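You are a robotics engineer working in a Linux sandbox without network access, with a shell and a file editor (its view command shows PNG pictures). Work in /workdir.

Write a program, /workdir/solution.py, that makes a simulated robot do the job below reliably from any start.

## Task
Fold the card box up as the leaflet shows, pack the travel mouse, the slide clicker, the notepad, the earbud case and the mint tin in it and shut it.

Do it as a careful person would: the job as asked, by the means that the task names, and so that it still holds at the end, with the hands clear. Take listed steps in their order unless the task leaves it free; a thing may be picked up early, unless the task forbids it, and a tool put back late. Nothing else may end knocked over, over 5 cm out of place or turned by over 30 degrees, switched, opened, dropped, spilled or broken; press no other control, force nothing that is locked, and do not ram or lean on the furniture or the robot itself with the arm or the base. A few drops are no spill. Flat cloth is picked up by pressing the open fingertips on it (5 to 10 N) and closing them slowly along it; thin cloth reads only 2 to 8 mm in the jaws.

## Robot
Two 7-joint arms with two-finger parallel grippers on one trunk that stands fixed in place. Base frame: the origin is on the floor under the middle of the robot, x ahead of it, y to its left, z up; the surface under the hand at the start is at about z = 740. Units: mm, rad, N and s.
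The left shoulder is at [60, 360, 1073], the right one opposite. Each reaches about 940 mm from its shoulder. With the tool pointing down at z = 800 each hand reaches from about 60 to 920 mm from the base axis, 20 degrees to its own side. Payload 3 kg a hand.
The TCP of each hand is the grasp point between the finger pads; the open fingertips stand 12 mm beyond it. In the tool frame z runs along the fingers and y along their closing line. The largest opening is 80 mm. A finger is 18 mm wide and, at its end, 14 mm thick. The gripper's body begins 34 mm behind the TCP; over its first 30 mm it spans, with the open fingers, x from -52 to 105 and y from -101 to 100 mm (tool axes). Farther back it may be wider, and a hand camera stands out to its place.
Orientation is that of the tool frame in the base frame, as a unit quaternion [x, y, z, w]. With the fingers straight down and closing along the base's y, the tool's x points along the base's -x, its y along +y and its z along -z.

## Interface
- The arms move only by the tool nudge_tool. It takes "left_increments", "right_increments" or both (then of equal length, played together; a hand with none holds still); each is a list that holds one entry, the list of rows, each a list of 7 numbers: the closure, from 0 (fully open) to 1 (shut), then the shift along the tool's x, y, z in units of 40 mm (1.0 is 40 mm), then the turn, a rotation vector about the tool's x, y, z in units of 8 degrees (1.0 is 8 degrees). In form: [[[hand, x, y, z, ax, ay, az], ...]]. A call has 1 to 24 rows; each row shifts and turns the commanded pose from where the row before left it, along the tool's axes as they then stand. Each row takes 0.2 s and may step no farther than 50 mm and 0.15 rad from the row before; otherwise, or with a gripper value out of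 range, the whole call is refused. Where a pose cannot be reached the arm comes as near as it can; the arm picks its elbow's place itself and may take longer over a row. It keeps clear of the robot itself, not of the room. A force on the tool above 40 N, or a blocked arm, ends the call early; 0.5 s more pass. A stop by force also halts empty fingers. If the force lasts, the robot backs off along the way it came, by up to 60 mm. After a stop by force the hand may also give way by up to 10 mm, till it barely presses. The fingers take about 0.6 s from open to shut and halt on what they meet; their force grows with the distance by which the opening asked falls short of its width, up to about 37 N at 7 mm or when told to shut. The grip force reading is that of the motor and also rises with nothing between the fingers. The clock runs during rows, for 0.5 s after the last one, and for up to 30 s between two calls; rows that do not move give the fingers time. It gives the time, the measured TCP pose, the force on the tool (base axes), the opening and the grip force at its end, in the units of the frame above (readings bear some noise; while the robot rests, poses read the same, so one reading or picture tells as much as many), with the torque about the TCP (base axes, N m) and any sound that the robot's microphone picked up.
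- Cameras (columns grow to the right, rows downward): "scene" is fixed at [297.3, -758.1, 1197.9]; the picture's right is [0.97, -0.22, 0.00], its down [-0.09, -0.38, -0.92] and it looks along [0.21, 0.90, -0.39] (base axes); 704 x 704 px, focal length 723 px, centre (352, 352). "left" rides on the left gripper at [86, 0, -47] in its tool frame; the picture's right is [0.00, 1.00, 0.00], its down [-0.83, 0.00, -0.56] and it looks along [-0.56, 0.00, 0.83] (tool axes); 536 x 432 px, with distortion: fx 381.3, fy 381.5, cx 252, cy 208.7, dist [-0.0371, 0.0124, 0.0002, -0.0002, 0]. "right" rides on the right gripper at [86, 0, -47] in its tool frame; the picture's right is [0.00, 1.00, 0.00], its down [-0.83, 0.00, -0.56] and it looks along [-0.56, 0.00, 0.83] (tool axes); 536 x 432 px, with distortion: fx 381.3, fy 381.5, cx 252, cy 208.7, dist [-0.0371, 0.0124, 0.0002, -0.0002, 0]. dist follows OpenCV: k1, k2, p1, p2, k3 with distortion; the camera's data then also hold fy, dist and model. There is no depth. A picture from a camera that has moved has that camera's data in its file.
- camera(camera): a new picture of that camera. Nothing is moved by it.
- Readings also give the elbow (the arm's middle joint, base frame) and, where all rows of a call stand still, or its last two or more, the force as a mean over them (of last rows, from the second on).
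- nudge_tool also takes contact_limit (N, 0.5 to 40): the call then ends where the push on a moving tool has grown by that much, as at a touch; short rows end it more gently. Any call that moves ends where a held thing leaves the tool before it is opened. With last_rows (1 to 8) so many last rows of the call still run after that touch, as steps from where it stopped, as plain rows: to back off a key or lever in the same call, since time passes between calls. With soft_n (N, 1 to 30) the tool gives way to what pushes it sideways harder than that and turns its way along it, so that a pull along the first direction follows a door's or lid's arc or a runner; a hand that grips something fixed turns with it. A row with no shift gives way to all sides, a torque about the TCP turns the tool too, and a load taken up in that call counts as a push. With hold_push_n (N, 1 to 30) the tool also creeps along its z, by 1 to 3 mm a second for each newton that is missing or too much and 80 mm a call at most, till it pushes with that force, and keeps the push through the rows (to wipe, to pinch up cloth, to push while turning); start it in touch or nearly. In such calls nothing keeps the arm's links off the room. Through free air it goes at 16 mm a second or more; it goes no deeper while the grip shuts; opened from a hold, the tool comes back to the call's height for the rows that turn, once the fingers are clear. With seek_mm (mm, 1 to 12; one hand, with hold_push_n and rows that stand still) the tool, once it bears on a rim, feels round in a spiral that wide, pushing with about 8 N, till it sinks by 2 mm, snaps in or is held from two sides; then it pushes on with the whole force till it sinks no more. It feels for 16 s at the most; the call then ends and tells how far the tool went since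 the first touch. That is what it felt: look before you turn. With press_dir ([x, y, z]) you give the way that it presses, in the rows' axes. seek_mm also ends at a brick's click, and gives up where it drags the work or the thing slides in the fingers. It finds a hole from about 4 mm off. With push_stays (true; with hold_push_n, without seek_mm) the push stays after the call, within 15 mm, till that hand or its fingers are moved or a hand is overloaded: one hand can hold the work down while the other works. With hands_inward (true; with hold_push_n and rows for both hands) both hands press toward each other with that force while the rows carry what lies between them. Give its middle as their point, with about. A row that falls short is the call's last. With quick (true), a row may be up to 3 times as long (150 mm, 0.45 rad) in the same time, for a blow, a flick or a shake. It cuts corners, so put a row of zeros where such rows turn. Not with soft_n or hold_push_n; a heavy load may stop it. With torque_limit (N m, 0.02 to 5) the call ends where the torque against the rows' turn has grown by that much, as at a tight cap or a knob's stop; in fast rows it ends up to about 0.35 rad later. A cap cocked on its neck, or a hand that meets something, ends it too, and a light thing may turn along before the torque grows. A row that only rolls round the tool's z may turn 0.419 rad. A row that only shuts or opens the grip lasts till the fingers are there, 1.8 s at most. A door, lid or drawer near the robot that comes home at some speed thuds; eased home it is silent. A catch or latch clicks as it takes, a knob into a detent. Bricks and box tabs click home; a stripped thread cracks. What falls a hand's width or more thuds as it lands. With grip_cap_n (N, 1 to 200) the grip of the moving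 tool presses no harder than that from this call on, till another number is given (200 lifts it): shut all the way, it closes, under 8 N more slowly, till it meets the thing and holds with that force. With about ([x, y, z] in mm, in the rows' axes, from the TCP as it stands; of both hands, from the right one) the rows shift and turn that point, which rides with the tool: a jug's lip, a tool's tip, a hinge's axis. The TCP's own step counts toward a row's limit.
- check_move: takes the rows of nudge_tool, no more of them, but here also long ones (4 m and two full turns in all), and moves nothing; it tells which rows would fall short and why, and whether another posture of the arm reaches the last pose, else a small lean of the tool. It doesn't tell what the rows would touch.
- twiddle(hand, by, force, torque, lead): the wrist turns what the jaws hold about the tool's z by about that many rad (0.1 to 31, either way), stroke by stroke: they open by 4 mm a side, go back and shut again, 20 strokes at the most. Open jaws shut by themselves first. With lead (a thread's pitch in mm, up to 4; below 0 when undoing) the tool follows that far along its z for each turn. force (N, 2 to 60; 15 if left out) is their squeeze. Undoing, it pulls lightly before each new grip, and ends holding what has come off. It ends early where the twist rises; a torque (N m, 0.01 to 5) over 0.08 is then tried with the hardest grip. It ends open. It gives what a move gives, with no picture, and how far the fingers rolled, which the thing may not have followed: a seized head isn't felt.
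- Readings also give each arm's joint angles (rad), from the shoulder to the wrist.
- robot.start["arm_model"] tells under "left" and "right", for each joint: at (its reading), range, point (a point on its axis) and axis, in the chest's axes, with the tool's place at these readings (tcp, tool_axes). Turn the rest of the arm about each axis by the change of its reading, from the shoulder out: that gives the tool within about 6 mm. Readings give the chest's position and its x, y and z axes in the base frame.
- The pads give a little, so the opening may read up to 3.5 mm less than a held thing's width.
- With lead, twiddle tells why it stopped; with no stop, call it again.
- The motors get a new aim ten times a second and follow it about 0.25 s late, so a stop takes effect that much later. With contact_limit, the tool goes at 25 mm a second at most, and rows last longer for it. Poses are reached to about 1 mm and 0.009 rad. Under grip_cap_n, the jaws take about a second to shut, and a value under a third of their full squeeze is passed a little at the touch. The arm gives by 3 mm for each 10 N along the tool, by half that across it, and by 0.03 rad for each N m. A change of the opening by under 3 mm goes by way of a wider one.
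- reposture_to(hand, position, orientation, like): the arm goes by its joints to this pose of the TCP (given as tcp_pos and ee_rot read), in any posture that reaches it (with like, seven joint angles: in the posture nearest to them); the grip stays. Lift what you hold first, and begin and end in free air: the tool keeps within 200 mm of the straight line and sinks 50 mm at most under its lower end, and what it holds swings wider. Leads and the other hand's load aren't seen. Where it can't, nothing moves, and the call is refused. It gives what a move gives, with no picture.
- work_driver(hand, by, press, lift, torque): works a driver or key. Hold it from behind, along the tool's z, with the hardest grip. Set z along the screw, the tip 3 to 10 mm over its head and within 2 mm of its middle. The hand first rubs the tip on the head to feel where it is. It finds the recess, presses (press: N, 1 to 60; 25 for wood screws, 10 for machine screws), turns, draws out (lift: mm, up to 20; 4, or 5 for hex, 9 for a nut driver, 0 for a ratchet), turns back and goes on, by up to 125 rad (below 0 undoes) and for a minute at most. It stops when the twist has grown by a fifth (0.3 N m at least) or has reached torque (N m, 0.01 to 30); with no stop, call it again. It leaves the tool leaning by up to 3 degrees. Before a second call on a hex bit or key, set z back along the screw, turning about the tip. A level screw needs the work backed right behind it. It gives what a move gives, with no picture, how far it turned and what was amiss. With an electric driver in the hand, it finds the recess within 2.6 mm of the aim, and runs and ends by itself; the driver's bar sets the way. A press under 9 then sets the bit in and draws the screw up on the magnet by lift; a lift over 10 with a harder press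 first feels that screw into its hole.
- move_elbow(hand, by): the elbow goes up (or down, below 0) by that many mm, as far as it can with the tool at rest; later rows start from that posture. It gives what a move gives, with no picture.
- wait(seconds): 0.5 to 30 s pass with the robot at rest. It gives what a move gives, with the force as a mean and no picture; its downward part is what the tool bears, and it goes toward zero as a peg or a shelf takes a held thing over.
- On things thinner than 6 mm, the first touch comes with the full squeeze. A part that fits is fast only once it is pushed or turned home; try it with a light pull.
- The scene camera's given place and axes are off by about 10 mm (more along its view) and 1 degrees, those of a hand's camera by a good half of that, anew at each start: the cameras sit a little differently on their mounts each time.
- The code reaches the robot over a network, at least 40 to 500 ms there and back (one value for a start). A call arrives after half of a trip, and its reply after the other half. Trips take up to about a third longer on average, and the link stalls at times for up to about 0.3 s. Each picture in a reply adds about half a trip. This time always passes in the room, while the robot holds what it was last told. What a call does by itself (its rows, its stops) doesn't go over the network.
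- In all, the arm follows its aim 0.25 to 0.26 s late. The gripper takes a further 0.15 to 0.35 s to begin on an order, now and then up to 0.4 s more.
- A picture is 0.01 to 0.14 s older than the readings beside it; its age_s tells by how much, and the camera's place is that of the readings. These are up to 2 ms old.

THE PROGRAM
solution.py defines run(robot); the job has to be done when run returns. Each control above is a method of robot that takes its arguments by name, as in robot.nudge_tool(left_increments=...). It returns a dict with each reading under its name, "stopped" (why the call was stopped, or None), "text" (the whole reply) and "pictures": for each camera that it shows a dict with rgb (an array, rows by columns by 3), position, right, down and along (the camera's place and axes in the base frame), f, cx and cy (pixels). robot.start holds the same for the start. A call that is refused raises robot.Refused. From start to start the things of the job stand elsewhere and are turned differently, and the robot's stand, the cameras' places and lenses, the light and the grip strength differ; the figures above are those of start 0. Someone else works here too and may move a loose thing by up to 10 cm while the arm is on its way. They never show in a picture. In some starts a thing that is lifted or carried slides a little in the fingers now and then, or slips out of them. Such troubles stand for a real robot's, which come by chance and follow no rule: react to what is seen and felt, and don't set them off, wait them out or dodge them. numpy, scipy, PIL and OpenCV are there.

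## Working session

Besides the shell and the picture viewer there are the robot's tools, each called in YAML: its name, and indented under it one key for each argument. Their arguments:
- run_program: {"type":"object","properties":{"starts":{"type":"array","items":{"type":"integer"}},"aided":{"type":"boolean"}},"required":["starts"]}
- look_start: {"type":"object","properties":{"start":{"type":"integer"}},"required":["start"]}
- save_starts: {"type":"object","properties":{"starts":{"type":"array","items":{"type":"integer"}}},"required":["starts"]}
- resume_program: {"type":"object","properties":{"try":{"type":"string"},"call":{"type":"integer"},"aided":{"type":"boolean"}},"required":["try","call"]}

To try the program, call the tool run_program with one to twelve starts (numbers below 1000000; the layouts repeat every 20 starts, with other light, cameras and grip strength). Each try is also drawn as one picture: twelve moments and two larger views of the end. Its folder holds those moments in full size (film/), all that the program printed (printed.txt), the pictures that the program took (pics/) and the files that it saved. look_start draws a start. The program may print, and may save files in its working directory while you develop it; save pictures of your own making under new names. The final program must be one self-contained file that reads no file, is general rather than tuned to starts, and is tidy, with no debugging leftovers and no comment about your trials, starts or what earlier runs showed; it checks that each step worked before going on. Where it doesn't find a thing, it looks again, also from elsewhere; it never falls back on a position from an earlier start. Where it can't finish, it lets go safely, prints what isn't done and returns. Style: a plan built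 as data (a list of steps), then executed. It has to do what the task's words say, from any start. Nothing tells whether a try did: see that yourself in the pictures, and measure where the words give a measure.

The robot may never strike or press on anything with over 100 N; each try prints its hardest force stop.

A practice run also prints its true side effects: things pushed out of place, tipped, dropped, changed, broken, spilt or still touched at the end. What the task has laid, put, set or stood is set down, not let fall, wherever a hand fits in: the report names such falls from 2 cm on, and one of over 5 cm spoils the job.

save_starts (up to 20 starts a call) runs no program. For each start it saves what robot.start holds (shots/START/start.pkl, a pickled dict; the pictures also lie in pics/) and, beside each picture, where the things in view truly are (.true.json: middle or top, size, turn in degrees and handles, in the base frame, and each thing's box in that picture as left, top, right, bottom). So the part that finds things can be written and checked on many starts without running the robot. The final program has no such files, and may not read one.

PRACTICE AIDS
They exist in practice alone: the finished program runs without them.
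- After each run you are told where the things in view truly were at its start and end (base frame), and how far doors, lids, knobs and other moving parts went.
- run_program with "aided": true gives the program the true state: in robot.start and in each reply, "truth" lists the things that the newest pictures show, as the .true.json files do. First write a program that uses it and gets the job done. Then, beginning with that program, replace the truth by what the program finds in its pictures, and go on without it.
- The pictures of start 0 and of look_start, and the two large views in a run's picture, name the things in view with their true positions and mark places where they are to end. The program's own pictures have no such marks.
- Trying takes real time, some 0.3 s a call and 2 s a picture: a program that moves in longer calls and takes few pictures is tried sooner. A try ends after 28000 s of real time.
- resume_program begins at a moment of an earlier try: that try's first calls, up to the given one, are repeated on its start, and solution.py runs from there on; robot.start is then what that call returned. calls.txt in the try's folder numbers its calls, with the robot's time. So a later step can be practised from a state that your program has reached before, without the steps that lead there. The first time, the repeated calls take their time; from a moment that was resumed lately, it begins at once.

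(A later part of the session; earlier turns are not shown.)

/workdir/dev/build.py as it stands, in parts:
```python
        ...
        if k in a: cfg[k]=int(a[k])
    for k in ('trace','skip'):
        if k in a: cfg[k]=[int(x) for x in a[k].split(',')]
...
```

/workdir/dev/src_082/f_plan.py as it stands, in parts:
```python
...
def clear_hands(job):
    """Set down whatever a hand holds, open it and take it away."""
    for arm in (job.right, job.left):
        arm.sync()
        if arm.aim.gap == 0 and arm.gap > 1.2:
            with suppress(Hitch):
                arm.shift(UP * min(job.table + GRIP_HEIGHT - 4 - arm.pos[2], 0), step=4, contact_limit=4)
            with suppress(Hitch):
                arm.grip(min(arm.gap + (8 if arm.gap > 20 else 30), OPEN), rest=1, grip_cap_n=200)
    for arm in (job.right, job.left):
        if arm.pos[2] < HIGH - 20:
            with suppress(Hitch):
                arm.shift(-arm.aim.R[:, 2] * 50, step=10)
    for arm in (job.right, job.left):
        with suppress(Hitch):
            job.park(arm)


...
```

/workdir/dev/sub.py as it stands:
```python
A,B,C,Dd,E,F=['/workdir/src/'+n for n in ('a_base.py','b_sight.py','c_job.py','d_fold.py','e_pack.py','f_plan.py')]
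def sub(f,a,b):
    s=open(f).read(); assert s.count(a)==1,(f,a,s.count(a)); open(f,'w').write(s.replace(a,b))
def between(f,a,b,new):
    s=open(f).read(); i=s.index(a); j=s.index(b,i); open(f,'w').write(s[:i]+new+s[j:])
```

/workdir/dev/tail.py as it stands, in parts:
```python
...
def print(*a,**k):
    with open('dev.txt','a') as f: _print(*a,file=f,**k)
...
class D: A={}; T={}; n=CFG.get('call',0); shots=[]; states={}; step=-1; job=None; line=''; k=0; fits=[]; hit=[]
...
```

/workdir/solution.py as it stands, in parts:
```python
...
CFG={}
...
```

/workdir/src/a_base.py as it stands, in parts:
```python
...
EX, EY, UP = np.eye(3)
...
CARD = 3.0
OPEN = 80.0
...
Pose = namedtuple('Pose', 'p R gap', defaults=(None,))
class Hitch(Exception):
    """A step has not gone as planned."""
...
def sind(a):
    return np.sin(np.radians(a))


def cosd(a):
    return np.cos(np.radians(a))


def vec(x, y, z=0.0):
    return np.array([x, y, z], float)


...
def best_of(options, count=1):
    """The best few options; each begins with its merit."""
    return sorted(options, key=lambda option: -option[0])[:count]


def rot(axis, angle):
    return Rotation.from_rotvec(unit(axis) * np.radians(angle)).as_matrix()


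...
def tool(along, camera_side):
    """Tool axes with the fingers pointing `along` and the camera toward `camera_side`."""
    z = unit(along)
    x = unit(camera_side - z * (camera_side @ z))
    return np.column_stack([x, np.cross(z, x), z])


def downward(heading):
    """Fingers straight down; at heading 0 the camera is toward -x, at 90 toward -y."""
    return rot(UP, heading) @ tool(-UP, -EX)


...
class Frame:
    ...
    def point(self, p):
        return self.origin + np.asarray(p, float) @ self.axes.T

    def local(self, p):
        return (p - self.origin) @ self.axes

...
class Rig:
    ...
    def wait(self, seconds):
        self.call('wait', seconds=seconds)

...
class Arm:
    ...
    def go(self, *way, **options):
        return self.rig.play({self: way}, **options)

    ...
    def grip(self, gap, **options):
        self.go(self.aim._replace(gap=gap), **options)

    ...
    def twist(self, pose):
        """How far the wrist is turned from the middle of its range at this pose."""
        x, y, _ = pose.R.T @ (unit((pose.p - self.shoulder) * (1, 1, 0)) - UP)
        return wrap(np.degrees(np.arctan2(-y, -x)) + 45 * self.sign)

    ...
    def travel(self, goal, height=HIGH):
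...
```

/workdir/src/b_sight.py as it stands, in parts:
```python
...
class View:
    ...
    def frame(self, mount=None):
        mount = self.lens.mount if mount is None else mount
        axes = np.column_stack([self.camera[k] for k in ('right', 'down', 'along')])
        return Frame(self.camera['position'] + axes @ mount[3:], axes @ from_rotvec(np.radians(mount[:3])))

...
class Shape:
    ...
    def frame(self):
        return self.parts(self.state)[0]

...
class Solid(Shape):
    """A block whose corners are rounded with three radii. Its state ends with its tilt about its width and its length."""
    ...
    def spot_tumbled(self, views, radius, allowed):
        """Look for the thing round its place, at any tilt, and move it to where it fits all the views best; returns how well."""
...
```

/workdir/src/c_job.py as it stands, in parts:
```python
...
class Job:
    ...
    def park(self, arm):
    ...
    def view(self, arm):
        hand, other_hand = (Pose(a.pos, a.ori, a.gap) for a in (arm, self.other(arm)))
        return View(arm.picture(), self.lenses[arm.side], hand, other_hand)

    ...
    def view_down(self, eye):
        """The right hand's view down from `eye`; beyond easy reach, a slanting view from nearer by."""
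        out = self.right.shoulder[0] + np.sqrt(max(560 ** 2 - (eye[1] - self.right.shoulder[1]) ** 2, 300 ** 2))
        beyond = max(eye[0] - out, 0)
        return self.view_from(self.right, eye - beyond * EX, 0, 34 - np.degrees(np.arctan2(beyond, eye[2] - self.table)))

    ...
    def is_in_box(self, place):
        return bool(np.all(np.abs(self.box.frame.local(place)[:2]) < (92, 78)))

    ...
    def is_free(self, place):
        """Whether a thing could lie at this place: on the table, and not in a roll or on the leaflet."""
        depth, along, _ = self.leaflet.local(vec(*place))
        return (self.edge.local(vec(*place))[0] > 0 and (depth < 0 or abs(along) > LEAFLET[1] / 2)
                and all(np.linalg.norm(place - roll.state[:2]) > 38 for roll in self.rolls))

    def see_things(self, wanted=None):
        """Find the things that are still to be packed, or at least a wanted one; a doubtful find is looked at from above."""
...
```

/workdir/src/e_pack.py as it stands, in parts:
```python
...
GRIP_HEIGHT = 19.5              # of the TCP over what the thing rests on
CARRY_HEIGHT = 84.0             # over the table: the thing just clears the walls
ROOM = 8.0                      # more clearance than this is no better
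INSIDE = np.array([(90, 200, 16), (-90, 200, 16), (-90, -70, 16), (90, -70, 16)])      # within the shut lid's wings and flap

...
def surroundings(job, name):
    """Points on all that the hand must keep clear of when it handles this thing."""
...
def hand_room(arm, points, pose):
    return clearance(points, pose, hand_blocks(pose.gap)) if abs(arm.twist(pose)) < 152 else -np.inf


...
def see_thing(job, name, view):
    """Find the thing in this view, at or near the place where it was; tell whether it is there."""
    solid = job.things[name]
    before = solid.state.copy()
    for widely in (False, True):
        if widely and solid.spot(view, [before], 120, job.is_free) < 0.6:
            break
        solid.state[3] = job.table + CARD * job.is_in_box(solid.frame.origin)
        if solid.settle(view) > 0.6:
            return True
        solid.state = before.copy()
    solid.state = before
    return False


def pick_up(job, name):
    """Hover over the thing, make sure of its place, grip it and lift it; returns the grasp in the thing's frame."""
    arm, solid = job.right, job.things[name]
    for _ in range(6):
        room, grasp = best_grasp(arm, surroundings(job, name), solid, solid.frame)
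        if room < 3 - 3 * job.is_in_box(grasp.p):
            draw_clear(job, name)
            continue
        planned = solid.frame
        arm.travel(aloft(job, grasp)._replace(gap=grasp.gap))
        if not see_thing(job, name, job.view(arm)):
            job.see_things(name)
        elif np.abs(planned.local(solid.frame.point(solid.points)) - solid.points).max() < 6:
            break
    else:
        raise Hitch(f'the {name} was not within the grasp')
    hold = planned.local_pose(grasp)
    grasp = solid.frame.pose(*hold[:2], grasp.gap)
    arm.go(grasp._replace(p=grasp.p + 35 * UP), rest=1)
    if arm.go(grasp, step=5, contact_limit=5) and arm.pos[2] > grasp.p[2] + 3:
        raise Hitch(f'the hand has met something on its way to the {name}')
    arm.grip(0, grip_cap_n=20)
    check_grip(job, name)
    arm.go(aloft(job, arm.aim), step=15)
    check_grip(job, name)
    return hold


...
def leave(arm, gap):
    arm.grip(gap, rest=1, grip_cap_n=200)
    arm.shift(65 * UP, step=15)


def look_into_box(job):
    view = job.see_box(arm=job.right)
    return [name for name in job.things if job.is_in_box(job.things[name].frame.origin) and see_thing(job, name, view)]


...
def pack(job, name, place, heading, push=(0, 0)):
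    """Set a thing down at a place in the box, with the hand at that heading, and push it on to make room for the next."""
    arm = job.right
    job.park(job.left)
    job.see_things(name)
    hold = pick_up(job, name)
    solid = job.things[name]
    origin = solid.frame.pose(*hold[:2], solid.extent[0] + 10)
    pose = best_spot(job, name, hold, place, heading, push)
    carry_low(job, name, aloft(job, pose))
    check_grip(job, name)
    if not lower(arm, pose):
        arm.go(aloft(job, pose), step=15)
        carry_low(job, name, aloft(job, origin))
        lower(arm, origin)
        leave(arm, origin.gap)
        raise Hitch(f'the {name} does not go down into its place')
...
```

```bash
cd /workdir && python3 - <<'EOF'
exec(open('/workdir/dev/sub.py').read())
sub(E,"        solid.state[3] = job.table + CARD * job.is_in_box(solid.frame.origin)\n","        solid.state[3:] = job.table + CARD * job.is_in_box(solid.frame.origin), 0, 0\n")
sub(E,'''def look_into_box(job):''','''def is_tumbled(job, name):
    """Look at a thing from all round; tell whether it is tilted or lies on something."""
    solid = job.things[name]
    solid.state[3] = job.table
    views = [job.view_down(vec(*solid.state[:2], job.table) + offset) for offset in ALL_ROUND]
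    return solid.spot_tumbled(views, 120, job.is_free) > 0.6 and (solid.tilt > 10 or solid.state[3] > job.table + 12)


def tumbled_grasp(job, name):
    """The clearance of the best grasp across a level axis of a tumbled thing, and that grasp."""
    solid, options = job.things[name], [(-np.inf, -np.inf, None)]
    body, (width, length, normal) = solid.frame.point(solid.points), solid.frame.axes.T
    points = np.concatenate([surroundings(job, name), body])
    for (across, along), flip in product(((width, length), (length, width)), (1, -1)):
        axes = tool(-UP, flip * np.cross(across, UP))
        gap = np.ptp(body @ axes[:, 1]) + 12
        if gap < OPEN + 4 and abs(across[2]) < 0.55:
            for shift, aside in product((0, -10, 10, -20, 20), (0, -4, 4)):
                place = body.mean(0) + along * shift + normal * aside
                rise = max(job.table + GRIP_HEIGHT - place[2], 0)
                pose = Pose(place + UP * rise, axes, min(gap, OPEN))
                room = hand_room(job.right, points, pose)
                cost = (abs(shift) + abs(aside) + rise) / 6 + abs(job.right.twist(pose)) / 200
                options.append((min(room, 5) - cost, room, pose))
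    return best_of(options)[0][1:]


def free_pose(job, name):
    """The hand's pose that lays the thing, as it is held, flattest on a free part of the table."""
    arm, points = job.right, surroundings(job, name)
    normal = arm.aim.R.T @ job.things[name].frame.axes[:, 2]
    lean = max(range(-30, 31, 10), key=lambda lean: abs((rot(EY, lean) @ normal)[2]))
    options = []
    for X, Y, heading in product(range(-40, 201, 30), range(-400, -140, 30), range(0, 360, 30)):
        pose = Pose(job.box.frame.point([X, Y, 30]), downward(heading) @ rot(EY, lean), OPEN)
        if job.is_free(pose.p[:2]) and job.edge.local(pose.p)[0] > 70:
            space = min(np.linalg.norm(points[:, :2] - pose.p[:2], axis=1).min(), 90)
            cost = np.linalg.norm(pose.p - arm.pos) / 30 + abs(arm.twist(pose) - arm.twist(arm.aim)) / 50
            options.append((space / 2 + min(hand_room(arm, points, pose), ROOM) - cost, pose))
    return best_of(options)[0][1]


def lift_out(job, name, grasp):
    """Take a tumbled thing as it lies, and set it down on the table."""
    arm, height = job.right, job.table + CARRY_HEIGHT + 45
    arm.travel(grasp._replace(p=vec(*grasp.p[:2], height)))
    arm.go(grasp, step=5, contact_limit=5)
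    arm.grip(0, grip_cap_n=20)
    if arm.gap < 12:
        raise Hitch(f'the {name} is not in the jaws')
    pose = free_pose(job, name)
    arm.shift(UP * (height - arm.pos[2]), step=15)
    carry_low(job, name, pose._replace(p=vec(*pose.p[:2], height), gap=0))
    job.things[name].state[:2] = arm.pos[:2]
    arm.go(Pose(vec(*pose.p[:2], height - 30), pose.R))
    arm.shift(UP * (job.table + GRIP_HEIGHT - arm.pos[2]), step=5, contact_limit=4)
    leave(arm, min(arm.gap + 20, OPEN))


def topple(job, name):
    """Draw a thing off what it leans on, or tip it over, with the fingertips on its top."""
    arm, solid, points = job.right, job.things[name], surroundings(job, name)
    body = solid.frame.point(solid.points)
    downhill, options = solid.frame.axes[:, 2] * (1, 1, 0), []
    for bearing, heading, ahead in product(range(0, 360, 30), range(0, 360, 30), (0, 5, 10)):
        way = vec(cosd(bearing), sind(bearing))
        top = Pose(vec(*body.mean(0)[:2], body.mean(0)[2] + 22) + way * ahead, downward(heading), 0)
        room = min(hand_room(arm, points, top._replace(p=top.p + way * distance)) for distance in (0, 45))
        space = np.linalg.norm((points - top.p - way * 50)[:, :2], axis=1).min()
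        options.append((2 * min(room, 4) + min(space, 50) / 3 + 12 * abs(way @ downhill) - ahead / 3 - abs(arm.twist(top)) / 100, top, way))
    _, top, way = best_of(options)[0]
    arm.travel(top._replace(p=vec(*top.p[:2], body[:, 2].max() + 25)))
    arm.shift(UP * (job.table + GRIP_HEIGHT - arm.pos[2]), step=3, contact_limit=5)
    arm.shift(way * 45 - UP * 3, step=5, contact_limit=10)
    arm.shift(UP * 65, step=15)


def lay_flat(job, name):
    """Bring a thing that has slipped from the jaws to lie flat again."""
    for _ in range(4):
        if not is_tumbled(job, name):
            return
        room, grasp = tumbled_grasp(job, name)
        if room > 0:
            lift_out(job, name, grasp)
        else:
            topple(job, name)
    raise Hitch(f'the {name} does not lie flat')


def look_into_box(job):''')
sub(E,'''    job.park(job.left)
    job.see_things(name)
    hold =''','''    job.park(job.left)
    if job.hitches:
        look_into_box(job)
        lay_flat(job, name)
    job.see_things(name)
    hold =''')
sub(E,'''        if not see_thing(job, name, job.view(arm)):
            job.see_things(name)
        elif np.abs''','''        if not see_thing(job, name, job.view(arm)):
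            raise Hitch(f'the {name} is not seen under the hand')
        if np.abs''')
sub(E,"INSIDE = ","ALL_ROUND = vec(0, 0, 330), vec(-110, 0, 330), vec(40, -100, 330), vec(40, 100, 330)      # views of a fallen thing\nINSIDE = ")
sub(F,'''    """Set down whatever a hand holds, open it and take it away."""
''','''    """Set down whatever a hand holds, open it and take it away."""
    job.rig.wait(1)
''')
EOF
cat > dev/drop.py <<'EOF'

# dev: let the thing go at chosen places during its carry, then let the program recover
_cl0=carry_low
D.drops=list(CFG.get('drops',[]))
def carry_low(job,name,goal):
    arm=job.right
    if D.drops and D.drops[0][0]==D.step and traceback.extract_stack()[-2].name=='pack':
        _,X,Y,turn,*keep=D.drops.pop(0)
        p=job.box.frame.point([X,Y,CARRY_HEIGHT]); h=arm.heading(goal)+turn
        if abs(arm.twist(Pose(p,downward(h))))>150: h+=180
        _cl0(job,name,Pose(p,downward(h)))
        arm.grip(min(arm.gap+8,OPEN),rest=3); arm.grip(0); print('  DROP',name,X,Y,turn); D.free=True
        return
    _cl0(job,name,goal)
_it0=is_tumbled
_sp0=Solid.spot_tumbled
def _sp(s,*a): D.share=_sp0(s,*a); return D.share
Solid.spot_tumbled=_sp
def is_tumbled(job,name):
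    r=_it0(job,name); s=job.things[name]; t=D.T[name]; F=job.box.frame; c=s.frame.point(s.extent*(0,0,.5))
    print('  tumbled#%d'%(len(D.shots)-4),r,'%.2f'%D.share,'tilt %.0f'%s.tilt,s.state[2:]-(0,job.table,0,0),'true',F.local(np.array(t['centre'])),'yaw',t['yaw'],'tilt',t['tilt'],'z',np.array(t['foot_top_z'])-740,'err',c-t['centre'],'call',D.n); return r
_lo0=lift_out
def lift_out(job,name,grasp):
    print('  lift_out room %.1f'%tumbled_grasp(job,name)[0],job.box.frame.local(grasp.p),'gap %.0f'%grasp.gap); _lo0(job,name,grasp)
_tp0=topple
def topple(job,name):
    print('  topple'); _tp0(job,name)
_ex0=attempt
def attempt(job,step):
    if getattr(D,'free',False) and job.hitches: D.free=False
    _ex0(job,step)
TRIES=30
EOF
sed -i "s/    for k in ('trace','skip'):/    if 'drops' in a: cfg['drops']=eval(a['drops'])\n    for k in ('trace','skip'):/" dev/build.py
grep -h "^17 " runs/082_start{35,40,43,45,55,56,59}/dev.txt | head -20; python3 dev/build.py from=082_start35:17 last=21 extra=dev/drop.py "drops=[(17,-10,-72,0),(17,0,-88,0),(17,0,-70,90),(18,0,-70,0),(18,0,-72,90),(18,-45,-10,0),(19,40,-70,0),(19,40,-86,20),(20,45,-70,0),(20,50,15,0),(21,0,-70,0),(21,-28,-20,0),(21,25,-60,30)]"
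```

```text
17 pack the travel mouse call 430 t=937 box [399  77   0]
17 pack the travel mouse call 404 t=825 box [400 142  -1]
17 pack the travel mouse call 460 t=1055 box [461  40  -1]
17 pack the travel mouse call 431 t=911 box [400 148  -1]
17 pack the travel mouse call 399 t=890 box [400  77   0]
17 pack the travel mouse call 484 t=1040 box [412  -9  -1]
17 pack the travel mouse call 367 t=845 box [511 114  -1]
resume 082_start35 call 430 t 937.0
```

```bash
cd /workdir && ls runs | tail -3 && tail -c 600 solution.py
```

```text
082_start56
082_start59
082_start72
n(D.shots)-4),r,'%.2f'%D.share,'tilt %.0f'%s.tilt,s.state[2:]-(0,job.table,0,0),'true',F.local(np.array(t['centre'])),'yaw',t['yaw'],'tilt',t['tilt'],'z',np.array(t['foot_top_z'])-740,'err',c-t['centre'],'call',D.n); return r
_lo0=lift_out
def lift_out(job,name,grasp):
    print('  lift_out room %.1f'%tumbled_grasp(job,name)[0],job.box.frame.local(grasp.p),'gap %.0f'%grasp.gap); _lo0(job,name,grasp)
_tp0=topple
def topple(job,name):
    print('  topple'); _tp0(job,name)
_ex0=attempt
def attempt(job,step):
    if getattr(D,'free',False) and job.hitches: D.free=False
    _ex0(job,step)
TRIES=30
```

resume_program:
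  try: "082_start35"
  call: 430
  aided: true

```text
start 35: the program ran to its end; ended at 6347 s after 2906 calls; force stops 5, the hardest at 40 N; side effects: left mints was dropped, not set down; earbud case was let fall 4 cm into its place; mint tin was let fall 6 cm into its place; picture: runs/083_start35/film.png
truly, at the start (base frame, mm): card box middle [450.0, 193.0, 741.0], turned 10.0 degrees; travel mouse middle [331.0, -285.0, 754.0], turned 55.0 degrees; card box inside top [450.0, 195.0, 743.0], turned 10.0 degrees; slide clicker middle [513.0, -100.0, 749.0], turned -111.0 degrees; notepad middle [592.0, -241.0, 750.0], turned -42.0 degrees; earbud case middle [409.0, -185.0, 751.0], turned -113.0 degrees; mint tin middle [505.0, -188.0, 749.0], turned 70.0 degrees; black bag roll middle [450.0, -375.0, 822.0], turned -90.0 degrees; green bag roll middle [545.0, -375.0, 822.0], turned -90.0 degrees; blue bag roll middle [355.0, -375.0, 822.0], turned -90.0 degrees; box leaflet middle [718.0, 141.0, 873.0], turned -92.0 degrees; card box right side middle [569.0, 214.0, 741.0], turned to 0.0 degrees (shut 90.0, open 0.0); rod middle [450.0, -464.0, 760.0], turned -90.0 degrees; card box right front ear middle [588.0, 108.0, 741.0], turned to -0.0 degrees (shut 90.0, open 0.0); card box right back ear middle [551.0, 318.0, 741.0], turned to 0.0 degrees (shut 90.0, open 0.0); rod middle [450.0, -504.0, 760.0], turned -90.0 degrees
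truly, at the end (base frame, mm): card box middle [346.0, 47.0, 741.0], turned 4.0 degrees; travel mouse middle [280.0, 27.0, 757.0], turned 12.0 degrees; card box inside top [346.0, 49.0, 743.0], turned 4.0 degrees; slide clicker middle [314.0, 106.0, 752.0], turned 92.0 degrees; notepad middle [402.0, 100.0, 753.0], turned 4.0 degrees; earbud case middle [403.0, 32.0, 754.0], turned -176.0 degrees; mint tin middle [338.0, 52.0, 752.0], turned -86.0 degrees; blue bag roll middle [355.0, -375.0, 822.0], turned -90.0 degrees; black bag roll middle [450.0, -375.0, 822.0], turned -90.0 degrees; green bag roll middle [545.0, -375.0, 822.0], turned -90.0 degrees; card box lid flap middle [329.0, 293.0, 881.0], turned to 48.4 degrees (shut 90.0, open 0.0); rod middle [450.0, -464.0, 760.0], turned -90.0 degrees; card box wall top middle [351.0, -31.0, 791.0], turned to 82.9 degrees (shut 90.0, open 0.0); card box right lid wing middle [425.0, 227.0, 833.0], turned to 91.3 degrees (shut 90.0, open 0.0); card box front wall middle [351.0, -34.0, 766.0], turned to 89.4 degrees (shut 90.0, open 0.0); rod middle [450.0, -504.0, 760.0], turned -90.0 degrees
truly, parts that move: card box right side turns from 90 (shut) to 0 (open) degrees: 0 at the start, 0 to 147.6 on the way, 88.8 at the end; card box right front ear turns from 90 (shut) to 0 (open) degrees: -0 at the start, -26.8 to 148.2 on the way, 89.6 at the end; card box right back ear turns from 90 (shut) to 0 (open) degrees: 0 at the start, -27.2 to 149.3 on the way, 85 at the end; card box front wall turns from 90 (shut) to 0 (open) degrees: -0 at the start, -1.2 to 91.1 on the way, 89.4 at the end; card box back wall turns from 90 (shut) to 0 (open) degrees: -0 at the start, -0.7 to 41.9 on the way, 36.9 at the end;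 card box wall top turns from 90 (shut) to 0 (open) degrees: -0 at the start, -0.3 to 86.5 on the way, 82.9 at the end; card box inner wall turns from 90 (shut) to 0 (open) degrees: -0 at the start, -0 to 122.2 on the way, 96.2 at the end; card box lid turns from 90 (shut) to 0 (open) degrees: 0 at the start, -3.8 to 14.3 on the way, -0.9 at the end
UNDONE ['pack the mint tin'] step 21 hitches [17, 17, 17, 17, 18, 18, 19, 19, 19, 20, 20, 20, 20, 20, 20, 20, 20, 20, 20, 20, 20, 20, 20, 20, 20, 20, 21, 21, 21, 21, 21, 21, 21, 21, 21, 21, 21, 21, 21, 21, 21, 21, 21, 21, 21, 21, 21, 21, 21, 21, 21, 21, 21, 21, 21, 21]
```

```bash
cd /workdir; grep -vE "^(HITCH|    \. |[0-9]+ pack|  see#|  thing#.* (1.00|0.9[0-9]|0.8[0-9]) )" runs/083_start35/dev.txt | cut -c1-210 | head -90
```

```text
  DROP travel mouse -10 -72 0
pack the travel mouse: the travel mouse is not in the jaws
  tumbled#5 True 1.01 tilt 35 [181.5   9.2  35.3   3.7] true [ -8.4 -37.1  40. ] yaw 179.0 tilt 41 z [ 0. 79.] err [ 1.  -2.8 -2.1] call 465
  topple
  tumbled#9 True 1.01 tilt 32 [358.6  10.2 -32.2  -2.3] true [ -7.4 -33.1  38. ] yaw 178.0 tilt 38 z [-1. 77.] err [ 0.6 -3.  -0.9] call 478
  lift_out room 0.1 [ -6.6 -25.5  35.2] gap 66
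  tumbled#13 False 1.01 tilt 3 [327.9  -3.3   0.9   2.9] true [ -45.4 -164.1   14. ] yaw 148.0 tilt 0 z [ 0. 28.] err [ 1.6  0.4 -3. ] call 501
  DROP travel mouse 0 -88 0
pack the travel mouse: the travel mouse is not in the jaws
  tumbled#22 False 0.83 tilt 4 [173.    6.9   2.7   2.3] true [  -0.3 -183.4   14. ] yaw 173.0 tilt 180 z [ 0. 28.] err [0.7 0.7 7.5] call 537
  thing#28 travel mouse  0.61 moved [ 1.9 -0.4 -5.6] err [2.4 0.2] tilt 180 z 754.0
  thing#29 travel mouse  0.62 moved [ 0.3 -0.1  0.3] err [2.7 0.2] tilt 180 z 754.0
  DROP travel mouse 0 -70 90
pack the travel mouse: the travel mouse is not in the jaws
  thing#31 travel mouse FAILED 0.24 moved [0. 0. 0.] err [ -2.8 -14.9] tilt 120 z 766.0 in box [  1.6 -69.4]
  tumbled#32 True 0.86 tilt 54 [270.4   7.6   1.1 -53.7] true [  4.4 -54.5  26. ] yaw -87.0 tilt 120 z [-5. 57.] err [0.4 5.3 5. ] call 577
  topple
  tumbled#36 True 0.92 tilt 53 [270.6   7.4   0.6 -52.6] true [  4.4 -56.5  26. ] yaw -87.0 tilt 120 z [-6. 58.] err [0.4 5.5 4.5] call 591
  topple
  tumbled#40 True 0.92 tilt 53 [273.    7.3   2.9 126.6] true [  4.4 -56.5  26. ] yaw -87.0 tilt 121 z [-6. 58.] err [0.3 5.7 4.7] call 603
  topple
  tumbled#44 True 0.92 tilt 53 [272.2   7.1   1.3 127.3] true [  4.4 -56.5  26. ] yaw -87.0 tilt 121 z [-6. 58.] err [0.5 5.8 4.2] call 615
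  topple
pack the travel mouse: the travel mouse does not lie flat
  thing#49 travel mouse FAILED 0.00 moved [0. 0. 0.] err [-0.5 -8.2] tilt 90 z 770.0 in box [  4.7 -38.3]
  tumbled#50 True 0.71 tilt 83 [266.7   9.4  -5.4  82.8] true [  5.4 -41.2  30. ] yaw -3.0 tilt 90 z [ 2. 58.] err [1.8 2.8 6.9] call 639
  topple
  tumbled#54 False 0.99 tilt 2 [447.7   0.6  -1.3   1.8] true [ 5.4 -0.2 17. ] yaw 88.0 tilt 0 z [ 3. 31.] err [ 0.3  0.8 -2.2] call 651
  DROP slide clicker 0 -70 0
pack the slide clicker: the slide clicker is not in the jaws
  tumbled#70 True 0.74 tilt 72 [ 94.7   2.1  -0.1 -72.2] true [  3.5 -56.8  19. ] yaw 90.0 tilt 90 z [ 3. 35.] err [ 0.4 -2.7 -0.2] call 717
  topple
  tumbled#74 True 0.90 tilt 76 [ 96.4   1.8   0.3 103.5] true [ 22.4 -24.8  19. ] yaw 95.0 tilt 90 z [ 3. 35.] err [ 1.2 -1.7 -0.5] call 731
  topple
  tumbled#78 False 0.92 tilt 3 [94.3  1.   0.6  2.7] true [24.4 -0.8 12. ] yaw 94.0 tilt 180 z [ 3. 21.] err [ 0.7  0.4 -1.1] call 745
  DROP slide clicker 0 -72 90
  DROP slide clicker -45 -10 0
pack the slide clicker: the slide clicker does not go down into its place
  tumbled#88 False 0.94 tilt 3 [95.9  0.7  0.1  2.8] true [ 9.8 18.  12. ] yaw 96.0 tilt 180 z [ 3. 21.] err [ 0.8  0.6 -1.7] call 792
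  DROP notepad 40 -70 0
pack the notepad: the notepad is not in the jaws
  thing#102 notepad FAILED 0.00 moved [0. 0. 0.] err [ -2.2 -10.2] tilt 90 z 768.0 in box [ 39.5 -68. ]
  tumbled#103 True 0.87 tilt 90 [93.7  4.1 -0.7 89.9] true [ 42.4 -58.   28. ] yaw 4.0 tilt 90 z [ 3. 53.] err [0.9 0.9 1.3] call 855
  lift_out room 4.8 [ 43.3 -57.2  49.3] gap 62
   ! 859 lift_out:1645 row 6 (right hand): the held thing left the tool; the commanded 
  tumbled#107 False 0.16 tilt 21 [186.9  13.1 -10.6 -18.2] true [ 47.6 -55.4  28. ] yaw 5.0 tilt 90 z [ 3. 53.] err [  4.  -11.2   6.3] call 877
pack the notepad: not found: notepad
  thing#123 notepad FAILED 0.00 moved [0. 0. 0.] err [  4.  -11.2] tilt 90 z 768.0 in box [ 47.5 -65.2]
  tumbled#124 True 0.89 tilt 90 [274.7   4.3  -0.5  90.2] true [ 47.5 -55.4  28. ] yaw 5.0 tilt 90 z [ 3. 53.] err [0.9 0.4 1.5] call 919
  lift_out room 0.6 [ 48.6 -55.1  49.5] gap 62
   ! 929 view_from:795  (row 7: joint 5, 6 at its end (1 is at the shoulder); short by 4.0 mm and 0.087 rad)
   ! 930 view_from:795  (row 1: joint 5, 6 at its end (1 is at the shoulder); short by 5.0 mm and 0.105 rad)
   ! 931 view_from:795  (row 1: joint 5, 6 at its end (1 is at the shoulder); short by 6.0 mm and 0.105 rad)
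   ! 932 view_from:795  (row 1: joint 5, 6 at its end (1 is at the shoulder); short by 6.0 mm and 0.105 rad)
   ! 933 view_from:795  (row 1: joint 5, 6 at its end (1 is at the shoulder); short by 6.0 mm and 0.105 rad)
  tumbled#128 False 0.83 tilt 3 [419.9  -1.4   2.   -1.6] true [ -48. -202.   10.] yaw -30.0 tilt 0 z [ 0. 20.] err [1.1 1.4 0.1] call 942
  DROP notepad 40 -86 20
pack the notepad: the notepad is not in the jaws
  tumbled#137 True 0.80 tilt 89 [182.2   0.8 -89.3  -0.4] true [ 52.8 -98.8  25. ] yaw 93.0 tilt 90 z [ 0. 50.] err [0.7 0.6 1. ] call 976
  lift_out room 4.8 [ 53.6 -98.   46. ] gap 62
  tumbled#141 False 1.00 tilt 3 [300.3  -0.3  -2.5  -1.5] true [ -45.2 -180.1   10. ] yaw -60.0 tilt 0 z [ 0. 20.] err [0.6 0.3 1.4] call 995
  DROP earbud case 45 -70 0
pack the earbud case: the earbud case is not in the jaws
  thing#153 earbud case FAILED 0.26 moved [0. 0. 0.] err [  0.9 -11.1] tilt 90 z 765.0 in box [ 44.6 -69.5]
  tumbled#154 True 0.79 tilt 89 [274.4   2.8  -0.4 -91. ] true [ 44.5 -58.4  25. ] yaw -176.0 tilt 90 z [ 3. 47.] err [ 0.8  1.2 -0.2] call 1052
  lift_out room 1.2 [ 45.5 -56.9  44.8] gap 68
  tumbled#158 True 0.94 tilt 27 [269.8  -4.9  -2.9  26.6] true [  20.2 -185.9   11. ] yaw -180.0 tilt 180 z [ 0. 22.] err [1.7 0.2 1.8] call 1069
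  lift_out room 8.5 [  21.9 -185.9   19.5] gap 57
  tumbled#162 True 0.95 tilt 26 [269.8  -4.9  -3.7  25.6] true [  19.  -188.9   11. ] yaw -180.0 tilt 180 z [ 0. 22.] err [1.8 0.6 1.9] call 1086
  lift_out room 8.4 [  20.8 -188.4   19.5] gap 57
  tumbled#166 True 0.95 tilt 23 [270.8  -4.5  -4.8  22.2] true [  19.8 -191.9   11. ] yaw -179.0 tilt 180 z [ 0. 22.] err [0.9 1.  2. ] call 1103
  lift_out room 8.1 [  20.8 -191.    19.5] gap 57
pack the earbud case: the earbud case does not lie flat
  tumbled#172 True 0.95 tilt 24 [270.   -3.8  -2.3  23.7] true [  17.1 -187.8   11. ] yaw -179.0 tilt 180 z [ 0. 22.] err [1.4 0.7 2.1] call 1130
  lift_out room 8.7 [  18.6 -187.2   19.5] gap 57
  tumbled#176 True 0.97 tilt 23 [270.4  -3.8  -2.5  22.7] true [  18.9 -189.9   11. ] yaw -179.0 tilt 180 z [ 0. 22.] err [1.1 0.6 2. ] call 1147
  lift_out room 8.6 [  20.1 -189.4   19.5] gap 57
  tumbled#180 True 0.95 tilt 24 [270.4  -4.8  -3.9  23.5] true [  19.1 -187.9   11. ] yaw -179.0 tilt 180 z [ 0. 22.] err [1.4 0.8 1.6] call 1164
  lift_out room 8.3 [  20.5 -187.3   19.5] gap 57
  tumbled#184 True 0.97 tilt 21 [270.7  -4.5  -4.3  20.8] true [  19.9 -190.    11. ] yaw -179.0 tilt 180 z [ 0. 22.] err [1.3 0.5 1.6] call 1181
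  lift_out room 8.3 [  21.3 -189.6   19.5] gap 57
pack the earbud case: the earbud case does not lie flat
  tumbled#190 True 0.95 tilt 22 [270.   -4.5  -3.6  22.1] true [  18.5 -190.    11. ] yaw -180.0 tilt 180 z [ 0. 22.] err [1.4 0.3 1.6] call 1208
  lift_out room 8.4 [  19.9 -189.7   19.5] gap 57
  tumbled#194 True 0.95 tilt 26 [269.5  -4.   -3.5  25.8] true [  19.5 -189.1   11. ] yaw -180.0 tilt 180 z [ 0. 22.] err [1.3 0.9 2.8] call 1225
  lift_out room 8.4 [  20.9 -188.2   19.5] gap 57
  tumbled#198 True 0.98 tilt 14 [270.2  -3.   -1.   13.7] true [  19.3 -192.    11. ] yaw -180.0 tilt 180 z [ 0. 22.] err [1.1 0.5 0.6] call 1242
  lift_out room 9.6 [  20.5 -191.6   19.5] gap 56
  tumbled#202 True 0.94 tilt 23 [269.6  -3.6  -3.   23.2] true [  19.3 -192.    11. ] yaw 180.0 tilt 180 z [ 0. 22.] err [1.6 0.8 2.5] call 1259
  lift_out room 8.5 [  21.  -191.4   19.5] gap 57
```

```bash
cd /workdir && grep -vE "^(HITCH|    \. |[0-9]+ pack|  see#|  thing#.* (1.00|0.9[0-9]|0.8[0-9]) )" runs/083_start35/dev.txt | cut -c1-200 | tail -n +91 | awk '/tilt 180 z \[ 0. 22/ || /lift_out room [89]/ {next} {print}' | uniq -c | head -70 | cut -c6-
```

```text
 1 pack the earbud case: the earbud case does not lie flat
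 1    ! 1343 lift_out:1645 row 8 (right hand): the held thing left the tool; the commanded 
 1 pack the earbud case: the earbud case does not lie flat
 1   tumbled#238 True 0.94 tilt 27 [270.2  -4.9  -2.3  27. ] true [  17.  -189.8   14. ] yaw -179.0 tilt 180 z [ 3. 25.] err [ 0.8  0.6 -1.4] call 1433
 1 pack the earbud case: the earbud case does not lie flat
 1   tumbled#248 True 0.95 tilt 25 [270.3  -4.3  -2.9  25.2] true [  19.2 -188.4   12. ] yaw -179.0 tilt 180 z [ 1. 23.] err [0.5 0.1 1.1] call 1485
 1    ! 1489 lift_out:1645 row 8 (right hand): the held thing left the tool; the commanded 
 1 pack the earbud case: the earbud case does not lie flat
 1   thing#277 earbud case  1.01 moved [ 1.5 -0.2 -0.6] err [1.4 0.9] tilt 180 z 751.0
 1   DROP earbud case 50 15 0
 1 pack the earbud case: the earbud case is not in the jaws
 1   thing#279 earbud case FAILED 0.57 moved [0. 0. 0.] err [ 0.7 29.1] tilt 90 z 765.0 in box [51.3 15.2]
 1   tumbled#280 True 0.92 tilt 90 [ 93.7   3.4   0.3 -90.1] true [ 48.6 -13.8  25. ] yaw -176.0 tilt 90 z [ 3. 47.] err [1.2 0.9 0.3] call 1628
 1   topple
 1   tumbled#284 True 0.96 tilt 89 [ 93.6   3.1   0.8 -89.4] true [  9.1 -33.   25. ] yaw -176.0 tilt 90 z [ 3. 47.] err [1.5 0.4 0.2] call 1642
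 1   lift_out room 2.2 [ 10.8 -32.5  45.2] gap 68
 1 pack the earbud case: the earbud case does not lie flat
 1   tumbled#298 True 0.95 tilt 26 [269.7  -5.2  -4.7  26. ] true [  17.8 -192.1   13. ] yaw -180.0 tilt 180 z [ 2. 24.] err [ 1.   0.7 -0. ] call 1705
 4 pack the earbud case: the earbud case does not lie flat
 1   tumbled#370 True 0.95 tilt 28 [269.7  -4.6  -3.3  27.9] true [  17.  -189.4   11. ] yaw -180.0 tilt 180 z [ 0. 23.] err [0.9 0.2 2.5] call 2036
 1 pack the earbud case: the earbud case does not lie flat
 1   tumbled#388 True 0.96 tilt 27 [270.1  -5.6  -3.8  27.2] true [  19.1 -189.4   13. ] yaw -179.0 tilt 180 z [ 2. 24.] err [ 2.   0.7 -0.4] call 2115
 1    ! 2122 lift_out:1649 row 15 (right hand): the held thing left the tool; the commanded
 1    ! 2124 leave:1590 row 1 (right hand): the force on the tool passed its limit at 40
 1 pack the earbud case: stopped in row 1 (right hand): the force on the tool passed its limit at 40 N (the readings are from after the stop); the commanded pose is now the measured one
 1   tumbled#406 True 0.96 tilt 17 [449.9  -4.1   2.7 -17.1] true [  18.6 -192.5   13. ] yaw 180.0 tilt 180 z [ 2. 24.] err [ 1.   0.  -1.2] call 2194
 1 pack the earbud case: the earbud case does not lie flat
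 1    ! 2243 lift_out:1645 row 8 (right hand): the held thing left the tool; the commanded 
 1    ! 2248 leave:1590 row 1 (right hand): the force on the tool passed its limit at 40
 1 pack the earbud case: stopped in row 1 (right hand): the force on the tool passed its limit at 40 N (the readings are from after the stop); the commanded pose is now the measured one
 1    ! 2354 pick_up:1544 row 5 (right hand): the held thing left the tool; the commanded 
 1 pack the mint tin: the mint tin is not in the jaws
 1   tumbled#447 True 0.85 tilt 25 [66.9 -6.7 24.9 -4.8] true [ 138.6 -240.1    9. ] yaw 66.0 tilt 0 z [ 0. 19.] err [1.7 1.2 2.4] call 2374
 1   lift_out room 14.1 [ 140.4 -239.    19.5] gap 57
 1   tumbled#451 False 0.86 tilt 3 [240.1  -1.3   1.3   2.4] true [ 135.8 -251.9    9. ] yaw 60.0 tilt 0 z [ 0. 19.] err [1.6 1.4 0.6] call 2391
 1   DROP mint tin 0 -70 0
 1 pack the mint tin: the mint tin is not in the jaws
 1   tumbled#459 False 0.86 tilt 4 [94.   1.   3.6 -0.2] true [  0.2 -15.8  12. ] yaw -86.0 tilt 180 z [ 3. 22.] err [ 0.3  0.7 -0.4] call 2426
 1   drawn clear mint tin [-12.5  21.7]
 1 pack the mint tin: the hand has met something on its way to the mint tin
 1   thing#466 mint tin  1.01 moved [ 1.2  0.6 -0.2] err [1.2 1. ] tilt 180 z 752.0 in box [-9.2  6. ]
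 1   tumbled#467 False 0.88 tilt 4 [93.9  3.6  3.6  0.9] true [-10.4   5.1  12. ] yaw -86.0 tilt 180 z [ 3. 22.] err [1.  0.9 2.6] call 2462
 1 pack the mint tin: the hand has met something on its way to the mint tin
 1   thing#474 mint tin  1.01 moved [ 0.8  0.7 -0.2] err [1.  0.9] tilt 180 z 752.0 in box [-9.   6.2]
 1   tumbled#475 False 0.87 tilt 4 [93.8  3.7  3.6  0.4] true [-10.    5.3  12. ] yaw -86.0 tilt 180 z [ 3. 22.] err [1.1 0.9 2.4] call 2492
 1 pack the mint tin: the hand has met something on its way to the mint tin
 1   thing#482 mint tin  1.01 moved [ 1.2  1.  -0.1] err [1.1 0.8] tilt 180 z 752.0 in box [-9.1  6. ]
 1   tumbled#483 False 0.84 tilt 2 [93.9  2.4  1.5 -0.7] true [-10.3   5.2  12. ] yaw -86.0 tilt 180 z [ 3. 22.] err [0.9 1.  0.6] call 2522
 1 pack the mint tin: the hand has met something on its way to the mint tin
 1   thing#490 mint tin  1.01 moved [ 1.3  1.2 -0.2] err [1.2 1.2] tilt 180 z 752.0 in box [-9.1  6. ]
 1   tumbled#491 False 0.84 tilt 4 [93.9  1.6  4.3 -0.7] true [-10.4   4.9  12. ] yaw -86.0 tilt 180 z [ 3. 22.] err [1.  1.1 0.7] call 2552
 1 pack the mint tin: the hand has met something on its way to the mint tin
 1   thing#498 mint tin  1.01 moved [ 1.   0.7 -0.1] err [1.2 0.9] tilt 180 z 752.0 in box [-9.   5.9]
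 1   tumbled#499 False 0.85 tilt 4 [94.   3.4  3.4 -1.7] true [-10.3   5.1  12. ] yaw -86.0 tilt 180 z [ 3. 22.] err [0.9 1.1 2.6] call 2582
 1 pack the mint tin: the hand has met something on its way to the mint tin
 1   thing#506 mint tin  1.01 moved [ 1.   0.7 -0.1] err [0.8 0.9] tilt 180 z 752.0 in box [-8.9  5.8]
 1   tumbled#507 False 0.84 tilt 4 [94.   1.8  3.5 -1.3] true [-9.8  5.  12. ] yaw -86.0 tilt 180 z [ 3. 22.] err [0.9 1.  0.8] call 2612
 1 pack the mint tin: the hand has met something on its way to the mint tin
 1   thing#514 mint tin  1.01 moved [ 0.7  0.6 -0.1] err [1.1 1. ] tilt 180 z 752.0 in box [-9.  6.]
 1   tumbled#515 False 0.85 tilt 3 [94.1  1.8  2.3 -1.4] true [-10.1   5.1  12. ] yaw -86.0 tilt 180 z [ 3. 22.] err [1.  1.  0.6] call 2642
 1 pack the mint tin: the hand has met something on its way to the mint tin
 1   thing#522 mint tin  1.01 moved [ 1.4  0.2 -0.3] err [1.2 0.8] tilt 180 z 752.0 in box [-9.1  5.7]
 1   tumbled#523 False 0.87 tilt 3 [93.9  1.5  3.  -1.3] true [-10.4   4.9  12. ] yaw -86.0 tilt 180 z [ 3. 22.] err [1.  1.1 0.4] call 2672
 1 pack the mint tin: the hand has met something on its way to the mint tin
 1   thing#530 mint tin  1.01 moved [ 1.3  0.5 -0. ] err [1.1 1. ] tilt 180 z 752.0 in box [-9.2  5.7]
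 1   tumbled#531 False 0.85 tilt 3 [93.9  1.8  3.2  0.3] true [-10.3   4.8  12. ] yaw -86.0 tilt 180 z [ 3. 22.] err [0.9 1.1 0.3] call 2702
 1 pack the mint tin: the hand has met something on its way to the mint tin
 1   thing#538 mint tin  1.01 moved [ 1.2  0.6 -0.1] err [1.3 1. ] tilt 180 z 752.0 in box [-9.   5.5]
 1   tumbled#539 False 0.85 tilt 5 [93.8  1.8  4.7  0.4] true [-10.4   4.6  12. ] yaw -86.0 tilt 180 z [ 3. 22.] err [1.1 1.1 0.8] call 2732
 1 pack the mint tin: the hand has met something on its way to the mint tin
```

View /workdir/runs/083_start35/film.png

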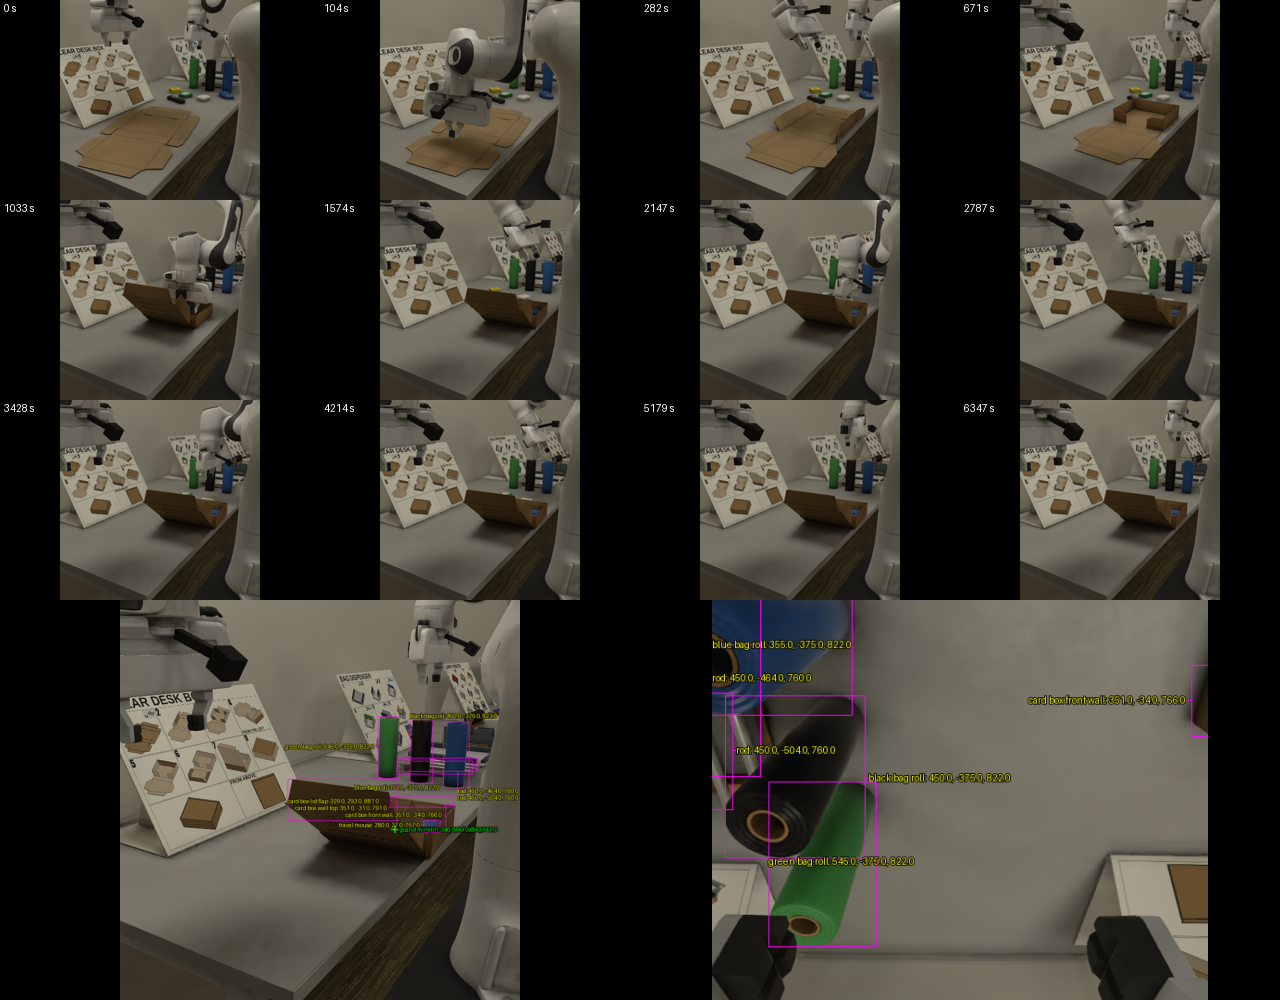

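```bash
cd /workdir && awk '/call 2[23][0-9][0-9] t=/{on=1} /call 24[3-9][0-9] t=/{on=0} on' runs/083_start35/dev.txt | cut -c1-190 | tail -42; awk '$2>=2236 && $2<=2250 || $2>=2325 && $2<=2340' runs/083_start35/log.txt | sed 's/|[^|]*|/|/' | sed 's/\] \[[^]]*\] F/] F/' | cut -c1-120
```

```text
pack the earbud case: stopped in row 1 (right hand): the force on the tool passed its limit at 40 N (the readings are from after the stop); the commanded pose is now the measured one
  see#420  0.90 moved [-1 -1  0] | 
20 pack the earbud case call 2254 t=4450 box [345  46   4]
  see#421  0.84 moved [1 1 0] | 
  tumbled#422 True 0.95 tilt 18 [610.1  -3.8  -4.1  17.1] true [  21.7 -193.6   11. ] yaw 160.0 tilt 180 z [ 0. 22.] err [1.6 0.9 1.5] call 2266
  lift_out room 8.4 [  23.4 -192.9   19.5] gap 57
  tumbled#426 True 0.94 tilt 22 [600.2  -3.7  -1.9  22.3] true [  20.  -189.5   11. ] yaw 150.0 tilt 180 z [ 0. 22.] err [1.3 0.  1.9] call 2285
  lift_out room 8.8 [  21.3 -189.6   19.5] gap 57
  tumbled#430 True 0.93 tilt 21 [599.8  -3.4  -2.4  21.2] true [  18.9 -190.4   11. ] yaw 150.0 tilt 180 z [ 0. 22.] err [1.5 0.6 2.2] call 2302
  lift_out room 8.7 [  20.5 -190.    19.5] gap 57
  tumbled#434 False 0.94 tilt 7 [599.   -2.1  -1.5   6.9] true [  22.  -189.7   11. ] yaw 149.0 tilt 180 z [ 0. 22.] err [1.2 1.1 0.1] call 2323
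  thing#441 earbud case  0.92 moved [-0.  -0.1 -1.3] err [0.5 1.1] tilt 180 z 751.0
  see#442  0.86 moved [0 0 0] | 
  thing#442 earbud case  0.98 moved [ 0.7  0.9 -0.3] err [1.5 1.4] tilt 180 z 754.0 in box [ 55.7 -17.9]
21 pack the mint tin call 2346 t=4639 box [347  46   4]
  thing#444 mint tin  1.00 moved [ 0.6 -0.9  0. ] err [1.2 0.5] tilt 0 z 749.0
   ! 2354 pick_up:1544 row 5 (right hand): the held thing left the tool; the commanded 
HITCH 2355 [('pack', 1716), ('pick_up', 1545), ('check_grip', 1552)]
    . 2355  box -2,1,1,-0,0  R(141,-245,84 F-0,0,-0 g10)
pack the mint tin: the mint tin is not in the jaws
  see#445  0.89 moved [-1 -1  0] | 
21 pack the mint tin call 2361 t=4664 box [346  46   4]
  see#446  0.83 moved [1 1 0] | 
  tumbled#447 True 0.85 tilt 25 [66.9 -6.7 24.9 -4.8] true [ 138.6 -240.1    9. ] yaw 66.0 tilt 0 z [ 0. 19.] err [1.7 1.2 2.4] call 2374
  lift_out room 14.1 [ 140.4 -239.    19.5] gap 57
  tumbled#451 False 0.86 tilt 3 [240.1  -1.3   1.3   2.4] true [ 135.8 -251.9    9. ] yaw 60.0 tilt 0 z [ 0. 19.] err [1.6 1.4 0.6] call 2391
  thing#456 mint tin  0.97 moved [-1.  -0.4 -0. ] err [0.6 1. ] tilt 0 z 749.0
  DROP mint tin 0 -70 0
HITCH 2403 [('pack', 1721), ('check_grip', 1552)]
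    . 2403  box -2,1,1,-0,0  R(-0,-71,85 F-0,-0,0 g0)
pack the mint tin: the mint tin is not in the jaws
  see#457  0.90 moved [-1 -1  0] | 
21 pack the mint tin call 2411 t=4764 box [346  46   4]
  see#458  0.84 moved [1 1 0] | 
  thing#458 mint tin  0.88 moved [-2.9 56.3 33.9] err [0.5 1. ] tilt 180 z 752.0 in box [  0.8 -14.8]
  tumbled#459 False 0.86 tilt 4 [94.   1.   3.6 -0.2] true [  0.2 -15.8  12. ] yaw -86.0 tilt 180 z [ 3. 22.] err [ 0.3  0.7 -0.4] call 2426
  drawn clear mint tin [-12.5  21.7]
  thing#464 mint tin  1.00 moved [-0.1 -2.2  0.3] err [-0.   0.4] tilt 180 z 752.0 in box [-10.3   5.4]
HITCH 2439 [('pack', 1716), ('pick_up', 1541)]
    . 2439  box -1,0,1,-0,0  R(-10,4,33 F0,-1,1 g80)
pack the mint tin: the hand has met something on its way to the mint tin
  see#465  0.88 moved [-1 -1  0] | 
20 2236 4410 nudge_ view_from:795 | [462,-238,983] F[0,0,0] g79.7
20 2238 4412 nudge_ view_from:795 | [464,-38,982] F[-1,-1,-0] g79.7
20 2240 4416 nudge_ lift_out:1639 | [382,-139,870] F[0,1,-0] g56.7
20 2241 4421 nudge_ lift_out:1640 | [382,-137,760] F[0,-0,-1] g56.7
20 2242 4423 nudge_ lift_out:1641 | [383,-138,760] F[1,0,-1] g43.8
20 2243 4426 nudge_ lift_out:1645 | [382,-138,869] F[0,0,0] g15.7
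20 2244 4427 nudge_ lift_out:1645 | [382,-138,868] F[-0,0,0] g0.0
20 2245 4432 nudge_ carry_low:1577 | [380,-140,868] F[-0,1,0] g0.0
20 2246 4433 nudge_ lift_out:1648 | [382,-140,838] F[0,0,0] g0.0
20 2247 4436 nudge_ lift_out:1649 | [382,-141,774] F[0,-1,1] g0.0
20 2248 4437 nudge_ leave:1590 | [382,-141,774] F[1,-0,-1] g8.3
20 2249 4439 wait wait:144 | [381,-141,774] F[-0,1,0] g8.2
20 2250 4441 nudge_ clear_hands:1794 | [381,-141,825] F[-0,1,0] g19.8
20 2325 4597 repost reposture:273 | [429,-139,1033] F[-0,-0,-1] g79.5
20 2327 4600 nudge_ view_from:795 | [324,42,1033] F[0,0,-0] g79.5
20 2328 4602 repost reposture:273 | [324,43,1033] F[0,-0,0] g79.5
20 2330 4604 nudge_ view_from:795 | [492,-153,1054] F[-0,0,0] g79.5
20 2332 4610 nudge_ pick_up:1530 | [383,-138,943] F[-1,-0,-0] g63.6
20 2333 4612 nudge_ pick_up:1530 | [382,-138,823] F[0,0,0] g63.6
20 2335 4613 nudge_ pick_up:1539 | [383,-140,794] F[-0,-1,-0] g63.6
20 2336 4615 nudge_ pick_up:1540 | [384,-140,760] F[-0,-0,0] g63.6
20 2337 4617 nudge_ pick_up:1542 | [384,-140,760] F[0,0,1] g43.6
20 2338 4618 nudge_ pick_up:1544 | [384,-140,823] F[0,0,-1] g43.6
20 2339 4623 nudge_ carry_low:1577 | [402,32,823] F[1,0,-0] g43.6
20 2340 4626 nudge_ lower:1584 | [402,30,781] F[-0,-1,-0] g43.6
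```

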